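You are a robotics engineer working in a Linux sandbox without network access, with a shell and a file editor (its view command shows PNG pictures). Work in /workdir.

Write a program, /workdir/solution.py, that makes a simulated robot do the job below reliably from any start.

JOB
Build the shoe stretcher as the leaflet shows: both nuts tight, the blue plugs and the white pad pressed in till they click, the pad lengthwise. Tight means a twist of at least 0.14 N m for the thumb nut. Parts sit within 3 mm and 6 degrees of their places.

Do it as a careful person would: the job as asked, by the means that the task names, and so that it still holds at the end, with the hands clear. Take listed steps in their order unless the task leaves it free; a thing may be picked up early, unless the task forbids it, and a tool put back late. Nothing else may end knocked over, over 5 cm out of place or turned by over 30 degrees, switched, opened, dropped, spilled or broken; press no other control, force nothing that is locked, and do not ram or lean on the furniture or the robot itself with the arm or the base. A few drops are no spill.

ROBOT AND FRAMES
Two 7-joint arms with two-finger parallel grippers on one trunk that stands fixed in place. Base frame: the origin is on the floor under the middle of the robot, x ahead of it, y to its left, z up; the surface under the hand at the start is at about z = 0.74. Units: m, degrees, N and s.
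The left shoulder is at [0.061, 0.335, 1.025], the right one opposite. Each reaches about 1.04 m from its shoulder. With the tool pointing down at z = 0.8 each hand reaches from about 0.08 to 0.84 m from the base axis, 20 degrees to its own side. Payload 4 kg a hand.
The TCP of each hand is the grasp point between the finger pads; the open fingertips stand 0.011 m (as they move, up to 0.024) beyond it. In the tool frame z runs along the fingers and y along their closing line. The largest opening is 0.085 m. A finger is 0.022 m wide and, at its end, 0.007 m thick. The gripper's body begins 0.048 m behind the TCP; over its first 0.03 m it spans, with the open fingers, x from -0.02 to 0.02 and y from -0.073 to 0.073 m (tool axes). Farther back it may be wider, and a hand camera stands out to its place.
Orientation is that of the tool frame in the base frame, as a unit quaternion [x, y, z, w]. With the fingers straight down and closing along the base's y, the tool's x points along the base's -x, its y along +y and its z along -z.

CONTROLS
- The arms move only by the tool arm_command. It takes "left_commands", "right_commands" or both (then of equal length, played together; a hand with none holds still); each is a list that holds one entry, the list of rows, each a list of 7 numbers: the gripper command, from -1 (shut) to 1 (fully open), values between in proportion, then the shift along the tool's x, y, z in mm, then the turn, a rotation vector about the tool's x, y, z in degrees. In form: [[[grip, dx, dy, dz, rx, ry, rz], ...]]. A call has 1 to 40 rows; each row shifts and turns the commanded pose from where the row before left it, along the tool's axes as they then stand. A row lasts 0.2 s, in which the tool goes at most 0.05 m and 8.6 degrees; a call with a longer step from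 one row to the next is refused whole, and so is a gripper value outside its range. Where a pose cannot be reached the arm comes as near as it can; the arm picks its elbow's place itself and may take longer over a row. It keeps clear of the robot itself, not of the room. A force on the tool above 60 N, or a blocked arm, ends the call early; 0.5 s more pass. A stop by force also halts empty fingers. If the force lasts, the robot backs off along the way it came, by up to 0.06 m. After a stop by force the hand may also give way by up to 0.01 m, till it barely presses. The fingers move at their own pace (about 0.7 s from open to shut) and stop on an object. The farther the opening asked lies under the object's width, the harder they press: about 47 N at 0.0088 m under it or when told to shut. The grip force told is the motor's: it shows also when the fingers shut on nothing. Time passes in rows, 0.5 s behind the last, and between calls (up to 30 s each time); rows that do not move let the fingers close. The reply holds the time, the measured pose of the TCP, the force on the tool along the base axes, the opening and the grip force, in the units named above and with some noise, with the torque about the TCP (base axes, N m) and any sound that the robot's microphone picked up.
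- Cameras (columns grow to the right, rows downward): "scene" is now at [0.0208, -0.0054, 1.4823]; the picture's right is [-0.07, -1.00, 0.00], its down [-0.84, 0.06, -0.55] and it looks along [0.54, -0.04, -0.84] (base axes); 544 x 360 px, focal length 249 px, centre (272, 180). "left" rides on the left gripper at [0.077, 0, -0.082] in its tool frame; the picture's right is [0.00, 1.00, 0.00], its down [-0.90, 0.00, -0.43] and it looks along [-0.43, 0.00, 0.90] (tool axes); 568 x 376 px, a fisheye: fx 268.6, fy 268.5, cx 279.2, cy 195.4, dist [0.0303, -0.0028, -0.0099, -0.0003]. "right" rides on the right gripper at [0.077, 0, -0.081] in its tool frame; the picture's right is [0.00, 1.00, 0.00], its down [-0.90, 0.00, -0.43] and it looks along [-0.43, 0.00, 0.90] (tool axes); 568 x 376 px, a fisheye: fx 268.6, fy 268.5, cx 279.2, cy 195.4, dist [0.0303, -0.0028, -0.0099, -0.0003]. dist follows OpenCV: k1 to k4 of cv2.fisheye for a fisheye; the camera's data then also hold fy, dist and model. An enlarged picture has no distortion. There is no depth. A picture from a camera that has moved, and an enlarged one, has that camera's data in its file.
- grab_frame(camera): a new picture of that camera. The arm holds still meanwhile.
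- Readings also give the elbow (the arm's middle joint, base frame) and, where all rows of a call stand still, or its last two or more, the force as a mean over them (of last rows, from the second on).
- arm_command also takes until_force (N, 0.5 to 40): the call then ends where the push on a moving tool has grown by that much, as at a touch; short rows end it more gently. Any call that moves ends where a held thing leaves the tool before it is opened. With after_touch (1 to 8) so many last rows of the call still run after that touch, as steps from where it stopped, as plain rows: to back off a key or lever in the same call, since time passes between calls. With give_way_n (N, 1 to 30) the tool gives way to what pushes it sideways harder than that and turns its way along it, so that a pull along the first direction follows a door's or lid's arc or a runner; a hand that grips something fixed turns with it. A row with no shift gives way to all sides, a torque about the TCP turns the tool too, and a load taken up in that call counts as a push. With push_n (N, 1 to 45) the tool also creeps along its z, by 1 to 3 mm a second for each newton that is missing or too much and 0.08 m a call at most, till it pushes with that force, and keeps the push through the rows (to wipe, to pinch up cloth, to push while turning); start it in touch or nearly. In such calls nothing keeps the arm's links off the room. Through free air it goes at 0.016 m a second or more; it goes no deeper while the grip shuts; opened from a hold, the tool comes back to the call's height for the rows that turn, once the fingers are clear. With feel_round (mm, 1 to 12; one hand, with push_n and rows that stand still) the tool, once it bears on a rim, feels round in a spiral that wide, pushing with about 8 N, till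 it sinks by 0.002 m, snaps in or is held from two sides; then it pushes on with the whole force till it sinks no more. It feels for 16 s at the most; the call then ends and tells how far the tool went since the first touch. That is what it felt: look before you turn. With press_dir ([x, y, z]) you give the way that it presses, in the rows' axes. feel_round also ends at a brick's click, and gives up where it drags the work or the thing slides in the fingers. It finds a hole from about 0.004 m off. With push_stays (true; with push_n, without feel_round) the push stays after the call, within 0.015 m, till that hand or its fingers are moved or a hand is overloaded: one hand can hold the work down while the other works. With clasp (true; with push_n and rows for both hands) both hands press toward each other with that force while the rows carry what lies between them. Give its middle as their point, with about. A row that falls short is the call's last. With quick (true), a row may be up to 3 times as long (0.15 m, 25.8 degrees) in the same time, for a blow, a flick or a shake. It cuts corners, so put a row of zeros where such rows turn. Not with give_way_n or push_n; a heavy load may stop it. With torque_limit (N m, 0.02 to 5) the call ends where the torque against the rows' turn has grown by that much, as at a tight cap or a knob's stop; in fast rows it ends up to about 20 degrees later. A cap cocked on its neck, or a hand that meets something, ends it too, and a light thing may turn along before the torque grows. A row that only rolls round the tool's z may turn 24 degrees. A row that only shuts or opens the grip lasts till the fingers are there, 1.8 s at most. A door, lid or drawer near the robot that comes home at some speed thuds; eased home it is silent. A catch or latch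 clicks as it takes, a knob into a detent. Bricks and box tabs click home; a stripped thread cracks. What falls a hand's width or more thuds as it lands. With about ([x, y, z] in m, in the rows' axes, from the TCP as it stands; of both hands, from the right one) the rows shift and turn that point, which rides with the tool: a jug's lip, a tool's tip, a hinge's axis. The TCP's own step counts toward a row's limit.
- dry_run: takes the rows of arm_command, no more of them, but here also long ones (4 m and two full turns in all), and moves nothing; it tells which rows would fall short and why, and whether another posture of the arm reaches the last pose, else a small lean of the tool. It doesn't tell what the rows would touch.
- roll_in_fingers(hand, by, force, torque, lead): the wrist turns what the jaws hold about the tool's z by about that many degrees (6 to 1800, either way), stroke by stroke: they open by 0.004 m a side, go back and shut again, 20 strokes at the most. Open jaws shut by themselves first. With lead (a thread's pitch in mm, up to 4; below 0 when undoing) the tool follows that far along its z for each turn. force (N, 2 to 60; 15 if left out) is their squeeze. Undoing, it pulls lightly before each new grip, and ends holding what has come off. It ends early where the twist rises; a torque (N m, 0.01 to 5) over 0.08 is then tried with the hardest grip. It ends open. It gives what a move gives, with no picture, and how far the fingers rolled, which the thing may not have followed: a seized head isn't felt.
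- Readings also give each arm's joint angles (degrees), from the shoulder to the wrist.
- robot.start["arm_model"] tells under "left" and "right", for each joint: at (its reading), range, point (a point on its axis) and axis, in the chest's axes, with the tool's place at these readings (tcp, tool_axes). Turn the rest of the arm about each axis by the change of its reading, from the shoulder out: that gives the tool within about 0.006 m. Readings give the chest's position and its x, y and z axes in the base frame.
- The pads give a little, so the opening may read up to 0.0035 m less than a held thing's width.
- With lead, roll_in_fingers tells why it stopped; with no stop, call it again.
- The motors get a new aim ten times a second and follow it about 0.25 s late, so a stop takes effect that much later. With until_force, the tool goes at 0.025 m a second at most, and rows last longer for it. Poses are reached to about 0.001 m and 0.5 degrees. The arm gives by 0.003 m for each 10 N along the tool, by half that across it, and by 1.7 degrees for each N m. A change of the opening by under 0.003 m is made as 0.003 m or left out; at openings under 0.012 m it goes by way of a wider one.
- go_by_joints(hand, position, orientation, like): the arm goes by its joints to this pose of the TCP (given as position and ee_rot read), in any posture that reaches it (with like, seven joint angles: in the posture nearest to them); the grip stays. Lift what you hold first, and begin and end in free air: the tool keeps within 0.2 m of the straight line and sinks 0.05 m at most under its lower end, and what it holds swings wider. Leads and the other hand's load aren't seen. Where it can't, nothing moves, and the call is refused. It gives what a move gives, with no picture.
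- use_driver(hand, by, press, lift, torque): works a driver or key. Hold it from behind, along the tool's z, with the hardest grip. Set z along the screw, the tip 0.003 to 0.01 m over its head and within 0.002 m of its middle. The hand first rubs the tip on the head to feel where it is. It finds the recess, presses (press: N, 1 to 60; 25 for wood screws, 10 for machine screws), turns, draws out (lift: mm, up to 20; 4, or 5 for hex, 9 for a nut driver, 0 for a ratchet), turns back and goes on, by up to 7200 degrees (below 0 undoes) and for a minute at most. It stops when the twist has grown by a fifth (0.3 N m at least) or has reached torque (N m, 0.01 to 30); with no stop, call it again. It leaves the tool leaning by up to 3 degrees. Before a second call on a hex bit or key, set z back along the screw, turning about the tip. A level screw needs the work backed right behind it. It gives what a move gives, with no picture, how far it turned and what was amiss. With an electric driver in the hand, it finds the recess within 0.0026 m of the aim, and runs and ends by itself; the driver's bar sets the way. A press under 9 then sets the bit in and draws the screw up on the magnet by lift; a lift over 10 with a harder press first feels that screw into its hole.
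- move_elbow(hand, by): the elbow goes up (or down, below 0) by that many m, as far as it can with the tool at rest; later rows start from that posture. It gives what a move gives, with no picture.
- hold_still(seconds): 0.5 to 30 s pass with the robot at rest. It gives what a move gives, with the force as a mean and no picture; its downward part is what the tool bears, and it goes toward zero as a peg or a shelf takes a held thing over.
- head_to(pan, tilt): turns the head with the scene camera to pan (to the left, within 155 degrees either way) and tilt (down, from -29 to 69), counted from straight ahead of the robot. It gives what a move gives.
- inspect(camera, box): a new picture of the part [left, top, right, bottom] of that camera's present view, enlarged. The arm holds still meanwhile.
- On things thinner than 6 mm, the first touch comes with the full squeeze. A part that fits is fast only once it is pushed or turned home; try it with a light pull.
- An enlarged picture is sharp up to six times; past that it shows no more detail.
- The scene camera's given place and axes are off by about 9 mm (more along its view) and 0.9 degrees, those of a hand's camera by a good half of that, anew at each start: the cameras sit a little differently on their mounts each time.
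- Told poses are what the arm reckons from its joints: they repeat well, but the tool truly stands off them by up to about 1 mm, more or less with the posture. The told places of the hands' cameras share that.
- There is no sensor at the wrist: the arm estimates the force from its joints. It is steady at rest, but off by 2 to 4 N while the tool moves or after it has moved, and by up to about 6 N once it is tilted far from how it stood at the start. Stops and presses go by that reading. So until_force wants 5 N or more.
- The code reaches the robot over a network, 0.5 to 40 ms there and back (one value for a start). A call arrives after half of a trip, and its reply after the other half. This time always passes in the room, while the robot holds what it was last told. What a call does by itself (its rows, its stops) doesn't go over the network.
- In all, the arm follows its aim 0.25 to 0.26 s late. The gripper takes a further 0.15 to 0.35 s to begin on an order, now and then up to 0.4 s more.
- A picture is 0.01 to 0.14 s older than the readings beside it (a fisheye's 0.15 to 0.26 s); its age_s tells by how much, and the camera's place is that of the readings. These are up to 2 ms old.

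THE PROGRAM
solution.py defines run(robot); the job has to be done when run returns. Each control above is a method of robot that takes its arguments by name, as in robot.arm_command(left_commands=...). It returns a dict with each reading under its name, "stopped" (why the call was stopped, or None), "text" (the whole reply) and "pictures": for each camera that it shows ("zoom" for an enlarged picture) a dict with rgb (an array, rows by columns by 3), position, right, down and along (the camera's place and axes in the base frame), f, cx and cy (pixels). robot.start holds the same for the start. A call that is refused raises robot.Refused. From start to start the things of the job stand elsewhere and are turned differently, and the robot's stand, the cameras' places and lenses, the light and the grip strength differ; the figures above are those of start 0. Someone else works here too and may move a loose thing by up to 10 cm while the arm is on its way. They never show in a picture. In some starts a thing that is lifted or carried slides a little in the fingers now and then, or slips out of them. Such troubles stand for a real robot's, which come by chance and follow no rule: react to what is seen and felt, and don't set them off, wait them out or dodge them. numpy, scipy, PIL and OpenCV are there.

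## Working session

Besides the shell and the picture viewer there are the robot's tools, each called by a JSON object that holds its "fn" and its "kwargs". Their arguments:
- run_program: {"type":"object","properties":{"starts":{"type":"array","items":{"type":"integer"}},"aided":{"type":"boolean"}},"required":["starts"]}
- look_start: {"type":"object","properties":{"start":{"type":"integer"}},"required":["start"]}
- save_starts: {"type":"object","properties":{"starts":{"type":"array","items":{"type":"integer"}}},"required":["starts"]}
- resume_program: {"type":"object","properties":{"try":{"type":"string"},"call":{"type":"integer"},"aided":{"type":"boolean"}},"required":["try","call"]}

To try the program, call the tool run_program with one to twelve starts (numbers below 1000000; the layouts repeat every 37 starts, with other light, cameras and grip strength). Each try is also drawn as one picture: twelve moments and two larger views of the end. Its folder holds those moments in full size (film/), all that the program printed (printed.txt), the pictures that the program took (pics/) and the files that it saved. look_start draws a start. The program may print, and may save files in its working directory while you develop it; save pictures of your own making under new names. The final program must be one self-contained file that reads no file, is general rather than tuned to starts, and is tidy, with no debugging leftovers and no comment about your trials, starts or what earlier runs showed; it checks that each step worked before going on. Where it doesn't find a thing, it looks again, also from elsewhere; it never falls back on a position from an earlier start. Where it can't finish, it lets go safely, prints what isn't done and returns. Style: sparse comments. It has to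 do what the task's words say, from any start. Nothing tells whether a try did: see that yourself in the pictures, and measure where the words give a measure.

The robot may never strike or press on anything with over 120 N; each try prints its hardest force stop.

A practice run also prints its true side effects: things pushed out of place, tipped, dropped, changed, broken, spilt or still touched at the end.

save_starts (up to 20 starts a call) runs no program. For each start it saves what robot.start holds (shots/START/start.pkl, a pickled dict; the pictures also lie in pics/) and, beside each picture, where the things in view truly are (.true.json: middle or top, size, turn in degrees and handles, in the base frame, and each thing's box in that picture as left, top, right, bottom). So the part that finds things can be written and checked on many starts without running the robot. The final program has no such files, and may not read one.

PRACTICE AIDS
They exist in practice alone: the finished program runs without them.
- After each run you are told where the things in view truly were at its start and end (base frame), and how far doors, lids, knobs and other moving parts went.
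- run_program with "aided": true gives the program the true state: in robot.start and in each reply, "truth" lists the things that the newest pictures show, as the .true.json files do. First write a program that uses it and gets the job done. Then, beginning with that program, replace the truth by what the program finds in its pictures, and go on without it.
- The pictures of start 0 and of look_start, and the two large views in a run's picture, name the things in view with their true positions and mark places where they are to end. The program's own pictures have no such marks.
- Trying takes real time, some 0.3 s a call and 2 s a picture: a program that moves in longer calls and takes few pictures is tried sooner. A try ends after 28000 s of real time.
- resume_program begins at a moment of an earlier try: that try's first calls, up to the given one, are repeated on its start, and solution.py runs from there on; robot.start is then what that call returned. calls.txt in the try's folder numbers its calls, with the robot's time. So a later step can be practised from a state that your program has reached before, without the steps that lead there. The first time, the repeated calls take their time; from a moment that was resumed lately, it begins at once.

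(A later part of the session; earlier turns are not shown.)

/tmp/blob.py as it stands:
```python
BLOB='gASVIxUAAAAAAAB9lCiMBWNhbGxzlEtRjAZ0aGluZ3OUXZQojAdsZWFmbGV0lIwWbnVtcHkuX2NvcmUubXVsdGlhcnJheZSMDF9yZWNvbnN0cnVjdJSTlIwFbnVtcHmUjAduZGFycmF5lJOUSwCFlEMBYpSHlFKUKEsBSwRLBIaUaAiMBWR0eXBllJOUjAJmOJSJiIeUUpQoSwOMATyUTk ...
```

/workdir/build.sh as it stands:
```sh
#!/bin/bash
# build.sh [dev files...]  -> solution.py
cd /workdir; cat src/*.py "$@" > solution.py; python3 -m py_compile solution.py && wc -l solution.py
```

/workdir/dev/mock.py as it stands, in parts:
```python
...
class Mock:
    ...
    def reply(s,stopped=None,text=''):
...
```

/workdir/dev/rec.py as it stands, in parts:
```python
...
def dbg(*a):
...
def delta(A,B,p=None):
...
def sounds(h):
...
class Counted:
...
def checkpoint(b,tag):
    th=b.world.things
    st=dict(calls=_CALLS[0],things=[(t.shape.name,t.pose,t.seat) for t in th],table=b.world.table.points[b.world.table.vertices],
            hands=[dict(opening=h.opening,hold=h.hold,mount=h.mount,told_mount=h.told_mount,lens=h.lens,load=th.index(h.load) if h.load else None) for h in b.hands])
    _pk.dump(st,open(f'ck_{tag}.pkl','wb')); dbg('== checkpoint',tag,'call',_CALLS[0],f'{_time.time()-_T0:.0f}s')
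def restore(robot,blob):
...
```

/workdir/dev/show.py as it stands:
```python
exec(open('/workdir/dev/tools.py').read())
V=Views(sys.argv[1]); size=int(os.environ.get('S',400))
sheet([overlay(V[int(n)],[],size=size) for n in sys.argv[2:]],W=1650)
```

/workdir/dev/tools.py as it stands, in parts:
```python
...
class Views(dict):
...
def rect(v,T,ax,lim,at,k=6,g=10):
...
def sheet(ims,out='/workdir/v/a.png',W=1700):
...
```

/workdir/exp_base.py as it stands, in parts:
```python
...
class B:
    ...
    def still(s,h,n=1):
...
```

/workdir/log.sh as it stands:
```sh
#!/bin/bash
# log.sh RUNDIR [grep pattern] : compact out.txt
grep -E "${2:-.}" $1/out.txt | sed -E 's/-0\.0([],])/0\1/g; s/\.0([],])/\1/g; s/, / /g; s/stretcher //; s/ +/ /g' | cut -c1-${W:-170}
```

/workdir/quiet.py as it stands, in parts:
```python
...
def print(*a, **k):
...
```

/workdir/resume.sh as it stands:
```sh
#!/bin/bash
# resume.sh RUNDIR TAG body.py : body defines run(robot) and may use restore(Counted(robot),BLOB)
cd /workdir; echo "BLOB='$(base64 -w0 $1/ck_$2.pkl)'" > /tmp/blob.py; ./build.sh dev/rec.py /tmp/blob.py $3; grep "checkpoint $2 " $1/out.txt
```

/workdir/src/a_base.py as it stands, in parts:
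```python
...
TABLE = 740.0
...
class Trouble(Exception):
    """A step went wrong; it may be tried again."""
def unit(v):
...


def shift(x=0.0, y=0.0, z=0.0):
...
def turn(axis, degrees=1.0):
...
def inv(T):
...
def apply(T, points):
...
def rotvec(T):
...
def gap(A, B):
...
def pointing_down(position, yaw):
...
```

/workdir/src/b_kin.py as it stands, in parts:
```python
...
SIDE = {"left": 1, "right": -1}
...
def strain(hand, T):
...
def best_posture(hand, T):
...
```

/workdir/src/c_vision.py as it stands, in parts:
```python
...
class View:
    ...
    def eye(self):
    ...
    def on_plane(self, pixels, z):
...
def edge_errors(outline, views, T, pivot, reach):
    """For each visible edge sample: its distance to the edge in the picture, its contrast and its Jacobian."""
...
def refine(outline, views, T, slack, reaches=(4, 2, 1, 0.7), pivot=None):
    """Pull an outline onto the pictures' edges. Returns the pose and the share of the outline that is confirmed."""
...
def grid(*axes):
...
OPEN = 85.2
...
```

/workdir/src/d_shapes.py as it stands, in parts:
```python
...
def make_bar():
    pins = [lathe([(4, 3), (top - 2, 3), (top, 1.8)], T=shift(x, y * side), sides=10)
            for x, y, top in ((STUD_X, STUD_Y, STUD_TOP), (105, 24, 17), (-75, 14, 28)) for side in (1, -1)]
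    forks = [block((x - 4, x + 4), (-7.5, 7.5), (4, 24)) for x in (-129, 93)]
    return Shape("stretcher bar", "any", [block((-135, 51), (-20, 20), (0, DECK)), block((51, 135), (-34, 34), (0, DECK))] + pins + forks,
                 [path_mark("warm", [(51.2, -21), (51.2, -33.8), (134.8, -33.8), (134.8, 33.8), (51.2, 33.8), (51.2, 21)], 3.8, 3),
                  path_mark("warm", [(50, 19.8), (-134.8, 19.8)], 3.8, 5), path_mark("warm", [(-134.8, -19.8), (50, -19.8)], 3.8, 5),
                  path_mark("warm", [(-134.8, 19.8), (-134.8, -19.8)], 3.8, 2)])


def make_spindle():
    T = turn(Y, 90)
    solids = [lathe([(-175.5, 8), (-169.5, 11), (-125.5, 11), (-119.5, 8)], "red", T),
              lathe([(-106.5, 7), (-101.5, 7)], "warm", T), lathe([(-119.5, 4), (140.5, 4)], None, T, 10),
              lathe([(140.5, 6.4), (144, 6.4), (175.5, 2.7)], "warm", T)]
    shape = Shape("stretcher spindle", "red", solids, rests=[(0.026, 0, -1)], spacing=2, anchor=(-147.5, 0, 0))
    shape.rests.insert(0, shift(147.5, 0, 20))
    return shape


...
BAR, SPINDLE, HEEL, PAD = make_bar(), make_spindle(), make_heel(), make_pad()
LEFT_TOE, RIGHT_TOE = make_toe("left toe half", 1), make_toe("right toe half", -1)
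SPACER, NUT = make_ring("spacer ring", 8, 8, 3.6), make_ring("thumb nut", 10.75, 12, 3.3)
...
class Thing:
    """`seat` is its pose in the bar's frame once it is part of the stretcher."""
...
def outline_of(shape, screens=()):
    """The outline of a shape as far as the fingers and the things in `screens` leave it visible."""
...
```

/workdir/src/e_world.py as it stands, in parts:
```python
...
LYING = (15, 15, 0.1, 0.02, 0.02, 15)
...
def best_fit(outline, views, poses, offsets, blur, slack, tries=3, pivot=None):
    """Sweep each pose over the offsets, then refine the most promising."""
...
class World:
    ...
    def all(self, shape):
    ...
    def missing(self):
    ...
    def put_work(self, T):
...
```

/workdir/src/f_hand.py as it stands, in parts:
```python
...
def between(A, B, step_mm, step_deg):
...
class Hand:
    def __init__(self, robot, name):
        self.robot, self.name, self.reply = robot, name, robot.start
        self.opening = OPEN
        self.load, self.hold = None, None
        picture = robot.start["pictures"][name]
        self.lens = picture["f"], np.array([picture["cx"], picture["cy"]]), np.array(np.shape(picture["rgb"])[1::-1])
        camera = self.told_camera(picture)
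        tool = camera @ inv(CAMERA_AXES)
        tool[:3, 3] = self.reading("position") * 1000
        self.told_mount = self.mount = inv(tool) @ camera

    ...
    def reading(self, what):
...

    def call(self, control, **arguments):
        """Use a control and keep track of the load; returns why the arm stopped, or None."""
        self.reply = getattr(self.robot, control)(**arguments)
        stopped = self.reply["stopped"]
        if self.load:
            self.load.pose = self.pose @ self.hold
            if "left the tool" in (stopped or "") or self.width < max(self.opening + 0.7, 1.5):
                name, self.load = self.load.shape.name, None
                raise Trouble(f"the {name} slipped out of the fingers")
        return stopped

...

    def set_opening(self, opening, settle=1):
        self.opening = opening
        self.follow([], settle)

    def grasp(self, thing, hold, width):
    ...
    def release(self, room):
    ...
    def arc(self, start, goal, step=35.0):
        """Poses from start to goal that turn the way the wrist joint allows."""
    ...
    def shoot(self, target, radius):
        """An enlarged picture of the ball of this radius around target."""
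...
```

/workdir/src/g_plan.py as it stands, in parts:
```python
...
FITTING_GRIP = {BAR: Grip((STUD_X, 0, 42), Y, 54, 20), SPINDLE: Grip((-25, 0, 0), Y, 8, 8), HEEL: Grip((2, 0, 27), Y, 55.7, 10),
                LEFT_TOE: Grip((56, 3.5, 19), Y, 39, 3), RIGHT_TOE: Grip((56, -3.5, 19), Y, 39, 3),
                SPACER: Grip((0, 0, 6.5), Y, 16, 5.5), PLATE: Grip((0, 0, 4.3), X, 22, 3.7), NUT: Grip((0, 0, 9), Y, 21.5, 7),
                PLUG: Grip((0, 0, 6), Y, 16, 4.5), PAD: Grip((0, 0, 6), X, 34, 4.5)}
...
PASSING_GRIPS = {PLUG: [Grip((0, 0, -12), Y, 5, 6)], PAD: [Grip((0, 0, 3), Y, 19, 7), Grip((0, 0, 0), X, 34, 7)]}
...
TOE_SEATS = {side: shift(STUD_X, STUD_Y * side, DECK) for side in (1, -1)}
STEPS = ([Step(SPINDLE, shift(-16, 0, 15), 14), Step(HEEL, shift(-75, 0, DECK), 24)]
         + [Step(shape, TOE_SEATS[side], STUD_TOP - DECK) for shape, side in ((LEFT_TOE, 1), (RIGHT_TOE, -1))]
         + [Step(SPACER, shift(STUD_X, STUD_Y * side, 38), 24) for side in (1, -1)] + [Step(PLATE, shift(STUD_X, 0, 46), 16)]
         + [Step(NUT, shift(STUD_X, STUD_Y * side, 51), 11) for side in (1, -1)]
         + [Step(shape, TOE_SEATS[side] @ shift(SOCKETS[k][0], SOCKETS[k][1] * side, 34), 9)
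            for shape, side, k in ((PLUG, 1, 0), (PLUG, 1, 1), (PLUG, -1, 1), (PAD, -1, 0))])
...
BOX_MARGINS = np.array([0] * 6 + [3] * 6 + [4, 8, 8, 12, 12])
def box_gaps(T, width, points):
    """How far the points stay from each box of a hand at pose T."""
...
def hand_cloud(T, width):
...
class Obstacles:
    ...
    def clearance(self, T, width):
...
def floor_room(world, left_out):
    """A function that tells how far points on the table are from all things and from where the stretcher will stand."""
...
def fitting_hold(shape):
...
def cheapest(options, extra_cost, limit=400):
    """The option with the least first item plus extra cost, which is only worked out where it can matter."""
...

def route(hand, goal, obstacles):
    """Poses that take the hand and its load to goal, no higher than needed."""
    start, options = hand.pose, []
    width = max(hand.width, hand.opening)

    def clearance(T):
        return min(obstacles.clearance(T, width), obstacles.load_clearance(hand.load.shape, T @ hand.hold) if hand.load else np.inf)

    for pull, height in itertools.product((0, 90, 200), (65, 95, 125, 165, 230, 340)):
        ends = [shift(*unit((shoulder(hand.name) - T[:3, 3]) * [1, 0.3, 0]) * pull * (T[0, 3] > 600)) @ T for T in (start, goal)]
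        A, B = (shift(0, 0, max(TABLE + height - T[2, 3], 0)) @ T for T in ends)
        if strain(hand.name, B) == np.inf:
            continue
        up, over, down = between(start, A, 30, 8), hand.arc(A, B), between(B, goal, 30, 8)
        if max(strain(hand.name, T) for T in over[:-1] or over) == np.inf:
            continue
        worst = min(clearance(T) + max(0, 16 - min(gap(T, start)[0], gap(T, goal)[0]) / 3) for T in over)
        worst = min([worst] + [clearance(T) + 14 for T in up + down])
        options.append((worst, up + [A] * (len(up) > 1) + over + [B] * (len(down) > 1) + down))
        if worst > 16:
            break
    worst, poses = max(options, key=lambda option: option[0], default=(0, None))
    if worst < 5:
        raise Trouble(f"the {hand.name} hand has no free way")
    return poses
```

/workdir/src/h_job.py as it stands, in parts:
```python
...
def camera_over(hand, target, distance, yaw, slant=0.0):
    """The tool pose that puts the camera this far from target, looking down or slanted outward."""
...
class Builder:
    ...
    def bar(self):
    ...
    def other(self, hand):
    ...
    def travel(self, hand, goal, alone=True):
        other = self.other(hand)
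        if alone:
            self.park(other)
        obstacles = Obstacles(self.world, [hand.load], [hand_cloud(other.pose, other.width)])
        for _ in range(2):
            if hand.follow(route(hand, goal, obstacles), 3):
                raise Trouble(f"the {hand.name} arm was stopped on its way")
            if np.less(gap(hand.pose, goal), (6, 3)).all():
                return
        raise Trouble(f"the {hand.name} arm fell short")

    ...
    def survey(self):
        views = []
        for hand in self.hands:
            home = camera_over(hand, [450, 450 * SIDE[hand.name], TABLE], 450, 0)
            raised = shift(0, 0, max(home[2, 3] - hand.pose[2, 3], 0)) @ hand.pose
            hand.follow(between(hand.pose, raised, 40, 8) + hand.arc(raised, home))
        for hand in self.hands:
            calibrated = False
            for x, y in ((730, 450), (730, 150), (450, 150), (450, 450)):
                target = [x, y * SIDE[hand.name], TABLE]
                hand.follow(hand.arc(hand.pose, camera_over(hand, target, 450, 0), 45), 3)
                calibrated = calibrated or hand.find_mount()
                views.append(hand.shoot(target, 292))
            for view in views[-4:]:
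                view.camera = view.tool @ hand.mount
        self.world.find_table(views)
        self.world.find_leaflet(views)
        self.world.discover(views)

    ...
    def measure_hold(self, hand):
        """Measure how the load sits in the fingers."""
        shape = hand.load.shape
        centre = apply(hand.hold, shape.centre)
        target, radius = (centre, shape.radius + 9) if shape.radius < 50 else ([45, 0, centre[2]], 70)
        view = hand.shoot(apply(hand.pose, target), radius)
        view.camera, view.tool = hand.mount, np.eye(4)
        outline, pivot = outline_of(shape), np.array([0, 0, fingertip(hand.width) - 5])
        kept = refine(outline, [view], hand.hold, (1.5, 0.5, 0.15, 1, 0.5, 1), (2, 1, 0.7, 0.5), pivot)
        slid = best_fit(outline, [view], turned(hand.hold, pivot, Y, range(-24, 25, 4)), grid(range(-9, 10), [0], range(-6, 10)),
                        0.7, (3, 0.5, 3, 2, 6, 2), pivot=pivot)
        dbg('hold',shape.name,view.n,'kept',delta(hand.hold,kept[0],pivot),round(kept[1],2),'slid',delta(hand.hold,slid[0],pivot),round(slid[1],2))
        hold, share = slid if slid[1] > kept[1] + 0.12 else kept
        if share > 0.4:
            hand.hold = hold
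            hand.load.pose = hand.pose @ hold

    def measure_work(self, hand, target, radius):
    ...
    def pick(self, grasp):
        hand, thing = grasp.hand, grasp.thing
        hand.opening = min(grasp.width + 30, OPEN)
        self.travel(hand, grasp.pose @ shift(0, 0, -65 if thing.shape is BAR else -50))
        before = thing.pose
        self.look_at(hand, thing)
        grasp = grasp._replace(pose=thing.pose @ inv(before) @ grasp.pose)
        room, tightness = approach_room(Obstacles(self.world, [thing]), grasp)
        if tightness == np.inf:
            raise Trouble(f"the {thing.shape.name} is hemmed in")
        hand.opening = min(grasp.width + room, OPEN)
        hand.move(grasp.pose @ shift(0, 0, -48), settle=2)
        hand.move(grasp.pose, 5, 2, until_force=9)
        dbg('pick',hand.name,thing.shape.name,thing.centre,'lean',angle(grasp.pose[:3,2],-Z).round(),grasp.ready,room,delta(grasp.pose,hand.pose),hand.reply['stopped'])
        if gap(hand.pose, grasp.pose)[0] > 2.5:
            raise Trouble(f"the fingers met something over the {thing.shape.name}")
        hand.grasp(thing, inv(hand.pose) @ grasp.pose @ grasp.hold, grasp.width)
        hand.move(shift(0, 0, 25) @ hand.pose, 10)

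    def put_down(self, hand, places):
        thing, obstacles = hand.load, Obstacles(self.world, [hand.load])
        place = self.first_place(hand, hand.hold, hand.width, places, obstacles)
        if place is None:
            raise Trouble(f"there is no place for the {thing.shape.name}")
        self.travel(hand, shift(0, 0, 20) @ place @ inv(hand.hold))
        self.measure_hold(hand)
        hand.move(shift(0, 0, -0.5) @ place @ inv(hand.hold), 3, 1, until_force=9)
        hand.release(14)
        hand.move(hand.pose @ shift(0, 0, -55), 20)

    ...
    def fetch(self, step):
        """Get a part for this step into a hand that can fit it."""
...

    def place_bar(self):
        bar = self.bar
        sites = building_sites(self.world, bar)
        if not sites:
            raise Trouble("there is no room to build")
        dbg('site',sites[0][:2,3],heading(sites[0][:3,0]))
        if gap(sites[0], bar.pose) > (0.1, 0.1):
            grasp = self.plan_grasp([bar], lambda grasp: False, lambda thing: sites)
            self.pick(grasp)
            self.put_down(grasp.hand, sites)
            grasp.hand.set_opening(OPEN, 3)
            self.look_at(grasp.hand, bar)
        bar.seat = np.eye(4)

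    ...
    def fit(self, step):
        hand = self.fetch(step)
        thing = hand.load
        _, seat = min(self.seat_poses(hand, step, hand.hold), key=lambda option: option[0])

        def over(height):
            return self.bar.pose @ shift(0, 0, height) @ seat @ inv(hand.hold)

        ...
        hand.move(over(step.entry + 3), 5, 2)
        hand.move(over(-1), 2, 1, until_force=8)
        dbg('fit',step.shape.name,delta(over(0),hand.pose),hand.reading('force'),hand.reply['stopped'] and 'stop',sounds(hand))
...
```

View /workdir/v/a.png

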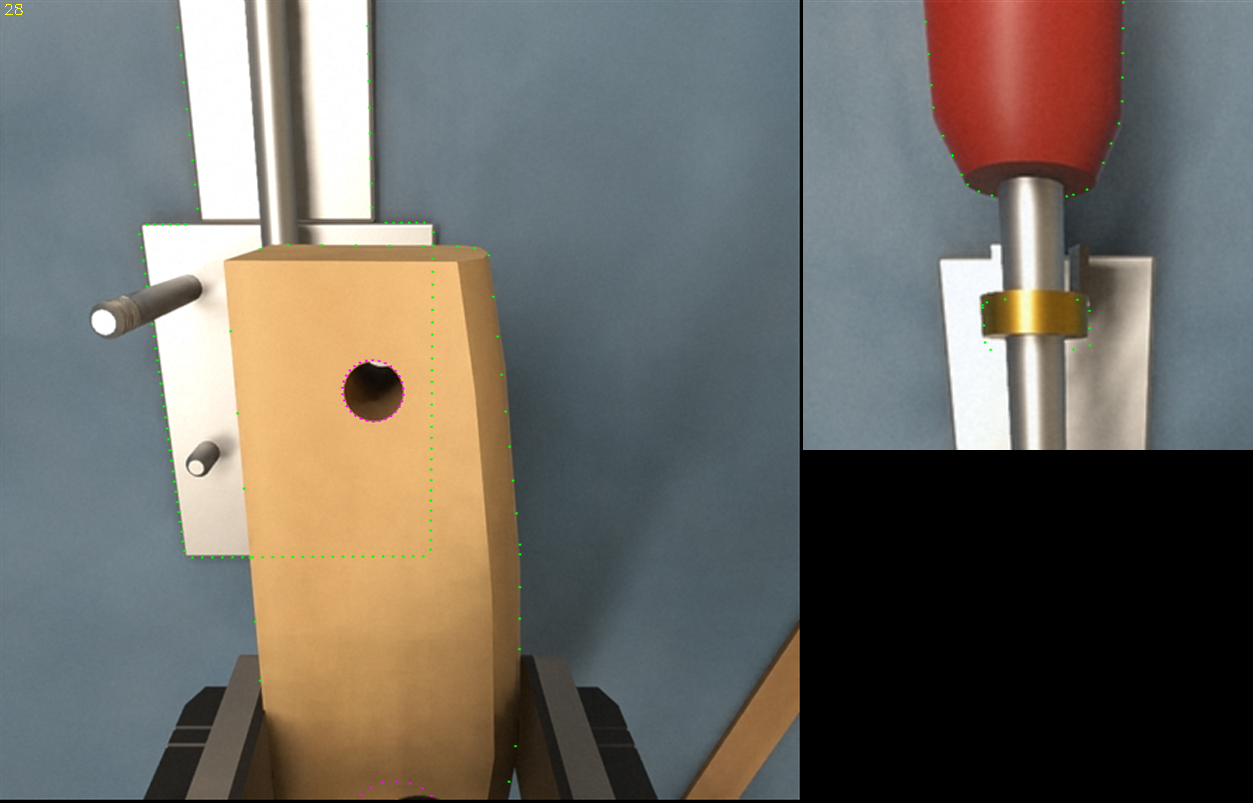

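```bash
cd /workdir; cat > /tmp/a.py <<'E'
exec(open('/workdir/dev/tools.py').read())
d='runs/013_start0'; V=Views(d)
st=pickle.load(open(d+'/ck_3.pkl','rb')); B=[p for n,p,_ in st['things'] if n=='stretcher bar'][0]
v=V[28]; H=refine(outline_of(LEFT_TOE),[v],v.tool@fitting_hold(LEFT_TOE),(2,2,.2,1,1,1))[0]
tip=v.on_plane(np.array([103.5,321.7])*568/800,802); pin=v.on_plane(np.array([197,467])*568/800,757)
base=outline_of(BAR,[Thing(LEFT_TOE,H)])
for tone in ('warm','pale','light'):
    o=lambda view,T:[(tone,e) for _,e in base(view,T)]
    T,s=refine(o,[v],B,LYING); e,c,_,_=edge_errors(o,[v],T,T[:3,3],1)
    print(tone,round(s,2),'bias',np.median(e).round(2),'stud',apply(inv(T),tip),'pin',apply(inv(T),pin))
ims=[]
for n in (17,20,25):
  for tone in ('warm','pale'):
    o=lambda view,T:[(tone,e) for _,e in outline_of(BAR)(view,T)]
    T,s=refine(o,[V[n]],B,LYING); e,c,_,_=edge_errors(o,[V[n]],T,T[:3,3],1); print(n,tone,round(s,2),np.median(e).round(2),T[:2,3])
S=[p for n,p,_ in pickle.load(open(d+'/ck_0.pkl','rb'))['things'] if n=='stretcher spindle'][0]
S=refine(outline_of(SPINDLE),[V[18]],S,LYING)[0]
v2=V[19]; S2=refine(outline_of(SPINDLE),[v2],v2.tool@fitting_hold(SPINDLE),(2,2,.02,.02,.02,1))[0]
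T=refine(outline_of(BAR),[V[25]],B,LYING)[0]
sheet([rect(V[18],S,'xy',((-135,-92),(-15,15)),0,12,5),rect(v2,S2,'xy',((-135,-92),(-15,15)),0,12,5),rect(V[25],T,'xy',((-151,-108),(-15,15)),15,12,5)])
E
python3 /tmp/a.py
```

```text
warm 0.83 bias 0.07 stud [ 65.05 -23.96  61.78] pin [105.01 -23.67  16.77]
pale 1.0 bias -0.03 stud [ 65.16 -24.41  61.86] pin [105.12 -23.89  16.86]
light 0.92 bias -0.07 stud [ 65.01 -24.62  61.82] pin [104.97 -24.15  16.82]
17 warm 0.83 0.22 [419.64  73.61]
17 pale 0.99 0.0 [419.18  73.45]
20 warm 0.95 0.13 [420.41  72.42]
20 pale 0.97 -0.03 [420.74  72.25]
25 warm 0.27 0.07 [420.45  72.48]
25 pale 0.27 -0.04 [420.91  72.29]
```

View /workdir/v/a.png

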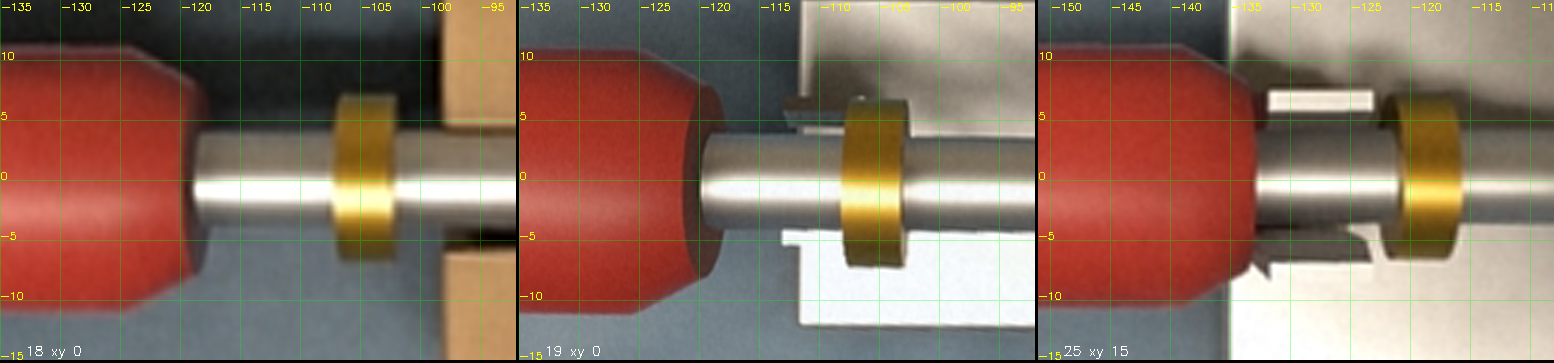

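```bash
cd /workdir; python3 - <<'E'
p='/workdir/src/d_shapes.py'; s=open(p).read()
s=s.replace("(-106.5, 7), (-101.5, 7)","(-107.5, 7), (-102.5, 7)")
open(p,'w').write(s)
p='/workdir/src/f_hand.py'; s=open(p).read()
s=s.replace("        self.opening = OPEN\n        self.load","        self.aim, self.opening = self.pose, OPEN\n        self.load")
a=s.index("    def call"); b=s.index("    def set_opening")
s=s[:a]+'''    def call(self, control, path=(), **arguments):
        """Use a control, keeping track of the commanded pose and the load; returns why the arm stopped, or None."""
        self.reply = getattr(self.robot, control)(**arguments)
        stopped = self.reply["stopped"]
        if path and not stopped:
            self.aim = path[-1]
        elif path and "row's line" in self.reply["text"]:
            nearest, way = min(path, key=lambda T: gap(T, self.pose)[0]), unit((path[-1] - self.aim)[:3, 3])
            self.aim = shift(*way * (way @ (self.pose - nearest)[:3, 3])) @ nearest
        else:
            self.aim = self.pose
        if self.load:
            self.load.pose = self.pose @ self.hold
            if "left the tool" in (stopped or "") or self.width < max(self.opening + 0.7, 1.5):
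                name, self.load = self.load.shape.name, None
                raise Trouble(f"the {name} slipped out of the fingers")
        return stopped

    def follow(self, poses, settle=0, **options):
        """Play the poses as rows, then `settle` rows that stand still."""
        grip = float(np.clip(self.opening / 42.5 - 1, -1, 1))
        poses = [*poses, *[poses[-1] if poses else self.aim] * settle]
        for first in range(0, len(poses), 40):
            path = poses[first:first + 40]
            steps = [inv(A) @ B for A, B in itertools.pairwise([self.aim, *path])]
            rows = [[grip, *S[:3, 3].round(5).tolist(), *rotvec(S).round(5).tolist()] for S in steps]
            if stopped := self.call("arm_command", () if "push_n" in options else path, **{f"{self.name}_commands": [rows]}, **options):
                return stopped
        return None

    def move(self, goal, step=30.0, settle=0, **options):
        return self.follow(between(self.aim, goal, step, 8.0), settle, **options)

'''+s[b:]
open(p,'w').write(s)
p='/workdir/src/g_plan.py'; s=open(p).read()
s=s.replace("shift(-16, 0, 15)","shift(-15.5, 0, 15)").replace("start, options = hand.pose, []","start, options = hand.aim, []")
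s=s.replace('''def route(hand''','''def meeting(world, giver, taker):
    """Tool poses for passing the giver's load to the taker's fitting grip, and the part's turn about its axis in that grip."""
    shape, side = giver.load.shape, SIDE[giver.name]
    spots = grid(range(400, 581, 30), range(-180, 181, 30), [TABLE])
    room = np.minimum(floor_room(world, [giver.load])(spots), 90)
    spot = spots[np.argmax(room - np.linalg.norm(spots - [470, 0, TABLE], axis=1) / 4)]
    obstacles, options = Obstacles(world, [giver.load]), []
    for spin in shape.spins:
        across = giver.hold @ turn(Z, spin) @ inv(fitting_hold(shape))
        gaps = box_gaps(across, FITTING_GRIP[shape].width + 12, hand_cloud(np.eye(4), giver.width)) - BOX_MARGINS
        if gaps[2:].min() < 3 or gaps[:2].min() < 0.5:
            continue
        for height, lean, bearing, roll in itertools.product((90, 150), (0, 25, 45, 65, 90), (0, -25, 25), range(0, 360, 45)):
            T = turn(Z, bearing) @ turn(X, -side * lean) @ pointing_down([0, 0, 0], roll)
            T = shift(*spot + height * Z - apply(T @ giver.hold, shape.centre)) @ T
            U = T @ across
            if U[2, 2] < 0.2 and U[1, 2] * side > 0.3 and min(T[2, 0], U[2, 0]) > -0.75:
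                cost = strain(giver.name, T) + strain(taker.name, U) + height / 50 - 2 * U[2, 0]
                options.append((cost, T, U, spin))

    def unfit(option):
        poses = [(hand, T @ shift(0, 0, back)) for hand, T in zip((giver, taker), option[1:3]) for back in (0, -70)]
        return 0 if all(strain(hand.name, T) < 12 and obstacles.clearance(T, 60) > 15 for hand, T in poses) else np.inf

    best = cheapest(options, unfit)
    if not best:
        raise Trouble(f"the {shape.name} cannot be passed on")
    return best[1:]


def route(hand''')
open(p,'w').write(s)
p='/workdir/src/h_job.py'; s=open(p).read()
s=s.replace('''            if np.less(gap(hand.pose, goal), (6, 3)).all():
                return
''','''            dbg('   travel',hand.name,delta(goal,hand.pose),hand.reading('joint angles').round(),best_posture(hand.name,goal).round())
            if np.less(gap(hand.pose, goal), (2, 1)).all():
                return
            hand.aim = hand.pose
''')
s=s.replace("hand.move(shift(0, 0, 25) @ hand.pose, 10)","hand.move(shift(0, 0, 25) @ hand.aim, 10)").replace("hand.move(hand.pose @ shift(0, 0, -55), 20)","hand.move(hand.aim @ shift(0, 0, -55), 20)")
s=s.replace("hand.arc(hand.pose, camera_over","hand.arc(hand.aim, camera_over")
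s=s.replace("range(-6, 10)),\n                        0.7, (3, 0.5, 3, 2, 6, 2)","range(0, 10)),\n                        0.7, (3, 0.5, 0.3, 0.3, 6, 2)").replace("(1.5, 0.5, 0.15, 1, 0.5, 1)","(1.5, 0.5, 0.03, 0.1, 0.1, 1)")
s=s.replace('''    def place_bar(self):''','''    def pass_over(self, giver):
        taker, thing = self.other(giver), giver.load
        width = FITTING_GRIP[thing.shape].width
        T, _, spin = meeting(self.world, giver, taker)
        self.travel(giver, T)
        self.measure_hold(giver)
        hold = fitting_hold(thing.shape)
        thing.pose = thing.pose @ turn(Z, spin)
        taker.opening = width + 30
        self.travel(taker, thing.pose @ inv(hold) @ shift(0, 0, -70), alone=False)
        taker.move(thing.pose @ inv(hold) @ shift(0, 0, -22), 15, 3)
        view = taker.shoot(thing.centre, thing.shape.radius + 12)
        pose, share = best_fit(outline_of(thing.shape), [view], [thing.pose], grid(range(-5, 6), range(-5, 6), [0]) @ taker.pose[:3, :3].T,
                               0.7, (0.7, 0.7, 0.7, 0.3, 0.3, 0.3))
        dbg('pass',view.n,(taker.pose[:3,:3].T@(pose-thing.pose)[:3,3]).round(1),round(share,2),T[:3,2].round(1),taker.pose[:3,2].round(1))
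        taker.set_opening(width + 12)
        taker.move(pose @ inv(hold), 4, 2, until_force=9)
        taker.grasp(thing, inv(taker.pose) @ pose, width)
        dbg('both',taker.width,giver.width,taker.reading('force'),delta(pose@inv(hold),taker.pose))
        giver.release(16)
        giver.move(giver.aim @ shift(0, 0, -70), 15)
        return taker

    def place_bar(self):''')
a=s.index("        hand.move(over(-1), 2, 1, until_force=8)")
s=s[:a]+'''        hand.move(over(step.entry - 7), 1.5, 1, until_force=8)
        dbg('enter',step.shape.name,delta(over(step.entry),hand.pose),hand.reading('force'),hand.reply['stopped'] and 'stop',sounds(hand))
        if step.shape is NUT or step.shape in PASSING_GRIPS:
            return hand
        hand.move(over(-1), 4, 1, until_force=22)
        dbg('fit',step.shape.name,delta(over(0),hand.pose),hand.reading('force'),hand.reply['stopped'] and 'stop',sounds(hand))
        hand.release(6)
        thing.seat = step.seat
        self.world.put_work(self.bar.pose)
        hand.move(shift(0, 0, 50) @ hand.aim, 15)


'''
open(p,'w').write(s)
E
cat > dev/e4.py <<'E'
def run(robot):
    b=Builder(Counted(robot)); b.survey(); dbg([s.name for s in b.world.missing()]); checkpoint(b,'survey')
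    b.place_bar()
    for k,step in enumerate(STEPS[:7]):
        checkpoint(b,k); b.fit(step)
    for k in (9,12):
        h=b.fit(STEPS[k]); h.load.seat=STEPS[k].seat; h.release(6); h.move(shift(0,0,50)@h.aim)
E
./build.sh dev/rec.py dev/e4.py; python3 dev/mock.py 1 2 3
cat > dev/e5.py <<'E'
def run(robot):
    b=restore(Counted(robot),BLOB)
    for h in b.hands: h.aim=h.pose
    for k in range(2,8):
        checkpoint(b,k); b.fit(STEPS[k])
    checkpoint(b,'nut')
E
sed -i 's/dict(opening=h.opening,/dict(aim=h.aim,opening=h.opening,/' dev/rec.py; ./resume.sh runs/013_start0 2 dev/e5.py
```

```text
1421 solution.py
           ~~~~~~~~~~~~~~^^^^^^^^^^^^
  File "/workdir/solution.py", line 1307, in pass_over
    T, _, spin = meeting(self.world, giver, taker)
                 ~~~~~~~^^^^^^^^^^^^^^^^^^^^^^^^^^
  File "/workdir/solution.py", line 1078, in meeting
    raise Trouble(f"the {shape.name} cannot be passed on")
Trouble: the instep pad cannot be passed on

1 16s calls 154 rows 1407 pics 44 fitted 8 ['hit stretcher spindle call 61', 'hit stretcher spindle call 62', 'hit stretcher spindle call 72', 'hit stretcher spindle call 73']
  File "/workdir/solution.py", line 1295, in fetch
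    grasp = self.plan_grasp(self.world.loose(shape), lambda grasp: grasp.hand in takers,
                            lambda thing: resting_places(self.world, thing, takers))
  File "/workdir/solution.py", line 1277, in plan_grasp
    raise Trouble(f"no grasp reaches the {things[0].shape.name}")
                                          ~~~~~~^^^
IndexError: list index out of range

2 9s calls 20 rows 212 pics 11 fitted 0 []
    ~~~~~~~~~^^^^^^^
  File "/workdir/solution.py", line 1238, in pick
    hand.grasp(thing, inv(hand.pose) @ grasp.pose @ grasp.hold, grasp.width)
    ~~~~~~~~~~^^^^^^^^^^^^^^^^^^^^^^^^^^^^^^^^^^^^^^^^^^^^^^^^^^^^^^^^^^^^^^
  File "/workdir/solution.py", line 824, in grasp
    raise Trouble(f"the fingers missed the {thing.shape.name}")
Trouble: the fingers missed the stretcher spindle

3 21s calls 24 rows 274 pics 12 fitted 0 []
1421 solution.py
== checkpoint 2 call 81 123s
```

{"fn": "resume_program", "kwargs": {"try": "013_start0", "call": 81}}

```text
start 0: the program crashed; ended at 194 s after 24 calls; force stops 0; side effects: st right is still touched; picture: runs/015_start0/film.png
truly, at the start (base frame, m): stretcher bar middle [0.427, 0.01, 0.771], turned -33.0 degrees; stretcher spindle middle [0.616, 0.0, 0.76], turned -90.0 degrees; left toe half middle [0.661, -0.275, 0.757], turned -86.0 degrees; right toe half middle [0.499, -0.352, 0.757], turned -93.0 degrees; heel block middle [0.822, 0.349, 0.763], turned 174.0 degrees; link plate middle [0.769, 0.158, 0.742], turned 4.0 degrees; spacer ring middle [0.72, 0.289, 0.744], turned -63.0 degrees; spacer ring middle [0.406, 0.332, 0.744], turned -111.0 degrees; thumb nut middle [0.402, 0.406, 0.746], turned 115.0 degrees; thumb nut middle [0.56, 0.142, 0.746], turned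 176.0 degrees; pressure plug middle [0.777, -0.454, 0.748], turned -48.0 degrees; pressure plug middle [0.572, -0.223, 0.748], turned -42.0 degrees; pressure plug middle [0.565, -0.364, 0.748], turned -120.0 degrees; instep pad middle [0.761, -0.145, 0.752], turned -87.0 degrees
truly, at the end (base frame, m): stretcher bar middle [0.42, 0.073, 0.771], turned -70.0 degrees; stretcher spindle middle [0.416, 0.086, 0.755], turned -70.0 degrees; left toe half middle [0.491, -0.041, 0.799], turned -70.0 degrees; right toe half middle [0.44, -0.06, 0.833], turned -70.0 degrees; heel block middle [0.393, 0.146, 0.767], turned -70.0 degrees; link plate middle [0.769, 0.158, 0.742], turned 4.0 degrees; spacer ring middle [0.406, 0.332, 0.744], turned -111.0 degrees; thumb nut middle [0.402, 0.406, 0.746], turned 115.0 degrees; thumb nut middle [0.56, 0.142, 0.746], turned 176.0 degrees; instep pad middle [0.761, -0.145, 0.752], turned -87.0 degrees
Traceback (most recent call last):
  File "solution.py", line 1420, in run
    checkpoint(b,k); b.fit(STEPS[k])
                     ~~~~~^^^^^^^^^^
  File "solution.py", line 1353, in fit
    self.measure_work(hand, apply(hand.pose, [25, 0, hand.pose[2, 3] - TABLE - 20]), 85)
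    ~~~~~~~~~~~~~~~~~^^^^^^^^^^^^^^^^^^^^^^^^^^^^^^^^^^^^^^^^^^^^^^^^^^^^^^^^^^^^^^^^^^^
  File "solution.py", line 1217, in measure_work
    raise Trouble("the bar is not where it was")
<run_path>.Trouble: the bar is not where it was
```

```bash
cd /workdir; ./log.sh $(ls -d runs/* | tail -1) | sed -E '/travel/s/\] \[.*/]/'
```

```text
== checkpoint 2 call 81 0s
 travel left [0.7 -0.7 0.9 0.3 0 -0.1]
 travel right [0 0.1 -0.1 0 0.2 -0.4]
confirm left toe half 1 [-1.1 0.1 0 0 0 0.1] 0.71
pick right left toe half [ 660.31 -274.51 757.05] lean 0.0 True 14 [0.2 -0.3 0 0 0.3 0] None
 travel right [0.7 -0.6 -0.2 0.1 0 -0.2]
hold left toe half 2 kept [-0.2 0.1 0 0 0 0.3] 0.77 slid [-0.2 0.2 0.1 0 -0.2 0.2] 0.76
work 3 [-0.2 1.6 0 0 0 0.8] 0.77
enter left toe half [0.4 0.3 -7.6 0 -0.1 0.1] [-0.2 -1.3 -0.5] None []
fit left toe half [1.1 -1.1 39.1 0.1 0.1 0.2] [-0.4 -2.9 0. ] stop []
== checkpoint 3 call 96 23s
 travel right [0.1 -0.1 -0.5 0.1 0.2 0.2]
confirm right toe half 4 [-1.1 0.1 -0.1 0 0 0] 0.88
pick right right toe half [ 498.73 -351.61 757.03] lean 0.0 True 14 [0.2 -0.2 -0.3 0.1 0.2 0.1] None
 travel right [0.6 0 0.2 0 -0.1 -0.3]
hold right toe half 5 kept [-0.1 0.1 0 0 0 0] 0.96 slid [0.1 0.1 -0.3 0 -0.2 -0.1] 0.96
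work 6 [4.4 -1.1 0 0 0 2.8] 0.26
```

```bash
cd /workdir; cat > dev/e5.py <<'E'
def run(robot):
    b=restore(Counted(robot),BLOB); L,R=b.hands
    for h in b.hands: h.aim=h.pose
    step=STEPS[2]; hand=b.fetch(step)
    over=lambda height: b.bar.pose @ shift(0, 0, height) @ step.seat @ inv(hand.hold)
    b.travel(hand,over(72)); b.measure_hold(hand); b.measure_work(hand, apply(hand.pose, [25, 0, hand.pose[2, 3] - TABLE - 20]), 85)
    p=apply(b.bar.pose,[90,24,45]); b.travel(L,camera_over(L,p,330,-125,68),alone=False)
    hand.move(over(61),5,2); checkpoint(b,'toe'); L.shoot(p,70)
    B=b.bar.pose[:3,:3]
    for h in (55,50,46,43,41,39,37,35,33,30,27):
        hand.move(over(h),1.5,2)
        dbg(h,(B.T@(hand.pose-over(h))[:3,3]).round(1),(B.T@rotvec(hand.pose@inv(over(h)))).round(1),(B.T@hand.reading('force')).round(1),(B.T@hand.reading('torque')).round(2))
        if h in (43,35): L.shoot(p,70)
        if hand.reading('force')[2]>18: break
    L.shoot(p,70); R.shoot(apply(hand.load.pose,[0,0,34]),25)
E
./resume.sh runs/013_start0 2 dev/e5.py
```

```text
1430 solution.py
== checkpoint 2 call 81 123s
```

{"fn": "resume_program", "kwargs": {"try": "013_start0", "call": 81}}

```text
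start 0: the program crashed; ended at 186 s after 12 calls; force stops 0; side effects: st left is still touched; picture: runs/016_start0/film.png
truly, at the start (base frame, m): stretcher bar middle [0.427, 0.01, 0.771], turned -33.0 degrees; stretcher spindle middle [0.616, 0.0, 0.76], turned -90.0 degrees; left toe half middle [0.661, -0.275, 0.757], turned -86.0 degrees; right toe half middle [0.499, -0.352, 0.757], turned -93.0 degrees; heel block middle [0.822, 0.349, 0.763], turned 174.0 degrees; link plate middle [0.769, 0.158, 0.742], turned 4.0 degrees; spacer ring middle [0.72, 0.289, 0.744], turned -63.0 degrees; spacer ring middle [0.406, 0.332, 0.744], turned -111.0 degrees; thumb nut middle [0.402, 0.406, 0.746], turned 115.0 degrees; thumb nut middle [0.56, 0.142, 0.746], turned 176.0 degrees; pressure plug middle [0.777, -0.454, 0.748], turned -48.0 degrees; pressure plug middle [0.572, -0.223, 0.748], turned -42.0 degrees; pressure plug middle [0.565, -0.364, 0.748], turned -120.0 degrees; instep pad middle [0.761, -0.145, 0.752], turned -87.0 degrees
truly, at the end (base frame, m): stretcher bar middle [0.42, 0.072, 0.771], turned -70.0 degrees; stretcher spindle middle [0.416, 0.086, 0.755], turned -70.0 degrees; left toe half middle [0.491, -0.043, 0.833], turned -71.0 degrees; right toe half middle [0.499, -0.352, 0.757], turned -93.0 degrees; heel block middle [0.394, 0.145, 0.767], turned -70.0 degrees; link plate middle [0.769, 0.158, 0.742], turned 4.0 degrees; spacer ring middle [0.406, 0.332, 0.744], turned -111.0 degrees; thumb nut middle [0.402, 0.406, 0.746], turned 115.0 degrees; thumb nut middle [0.56, 0.142, 0.746], turned 176.0 degrees; pressure plug middle [0.572, -0.223, 0.748], turned -42.0 degrees; instep pad middle [0.761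, -0.145, 0.752], turned -87.0 degrees; leaflet middle [0.958, 0.032, 0.873], turned -103.0 degrees
Traceback (most recent call last):
  File "solution.py", line 1422, in run
    p=apply(b.bar.pose,[90,24,45]); b.travel(L,camera_over(L,p,330,-125,68),alone=False)
                                    ~~~~~~~~^^^^^^^^^^^^^^^^^^^^^^^^^^^^^^^^^^^^^^^^^^^^
  File "solution.py", line 1143, in travel
    raise Trouble(f"the {hand.name} arm fell short")
<run_path>.Trouble: the left arm fell short
```

```bash
cd /workdir; R=$(ls -d runs/* | tail -1); ./log.sh $R | grep -v travel | tail -14; python3 dev/show.py $R 4 5 6 7
```

```text
confirm left toe half 1 [-1.2 0.2 0 0 0 0.2] 0.74
pick right left toe half [ 660.21 -274.43 757.06] lean 0.0 True 14 [0.3 0.3 -0.4 -0.1 0.2 0] None
hold left toe half 2 kept [-0.2 0.3 0 0 0 0.3] 0.78 slid [-0.4 0.3 1.1 0 0.2 0.3] 0.79
work 3 [-0.2 1.6 0 0 0 0.7] 0.75Traceback (most recent call last):
  File "/workdir/dev/show.py", line 3, in <module>
    sheet([overlay(V[int(n)],[],size=size) for n in sys.argv[2:]],W=1650)
                   ~^^^^^^^^
  File "<string>", line 14, in __missing__
KeyError: 4
```

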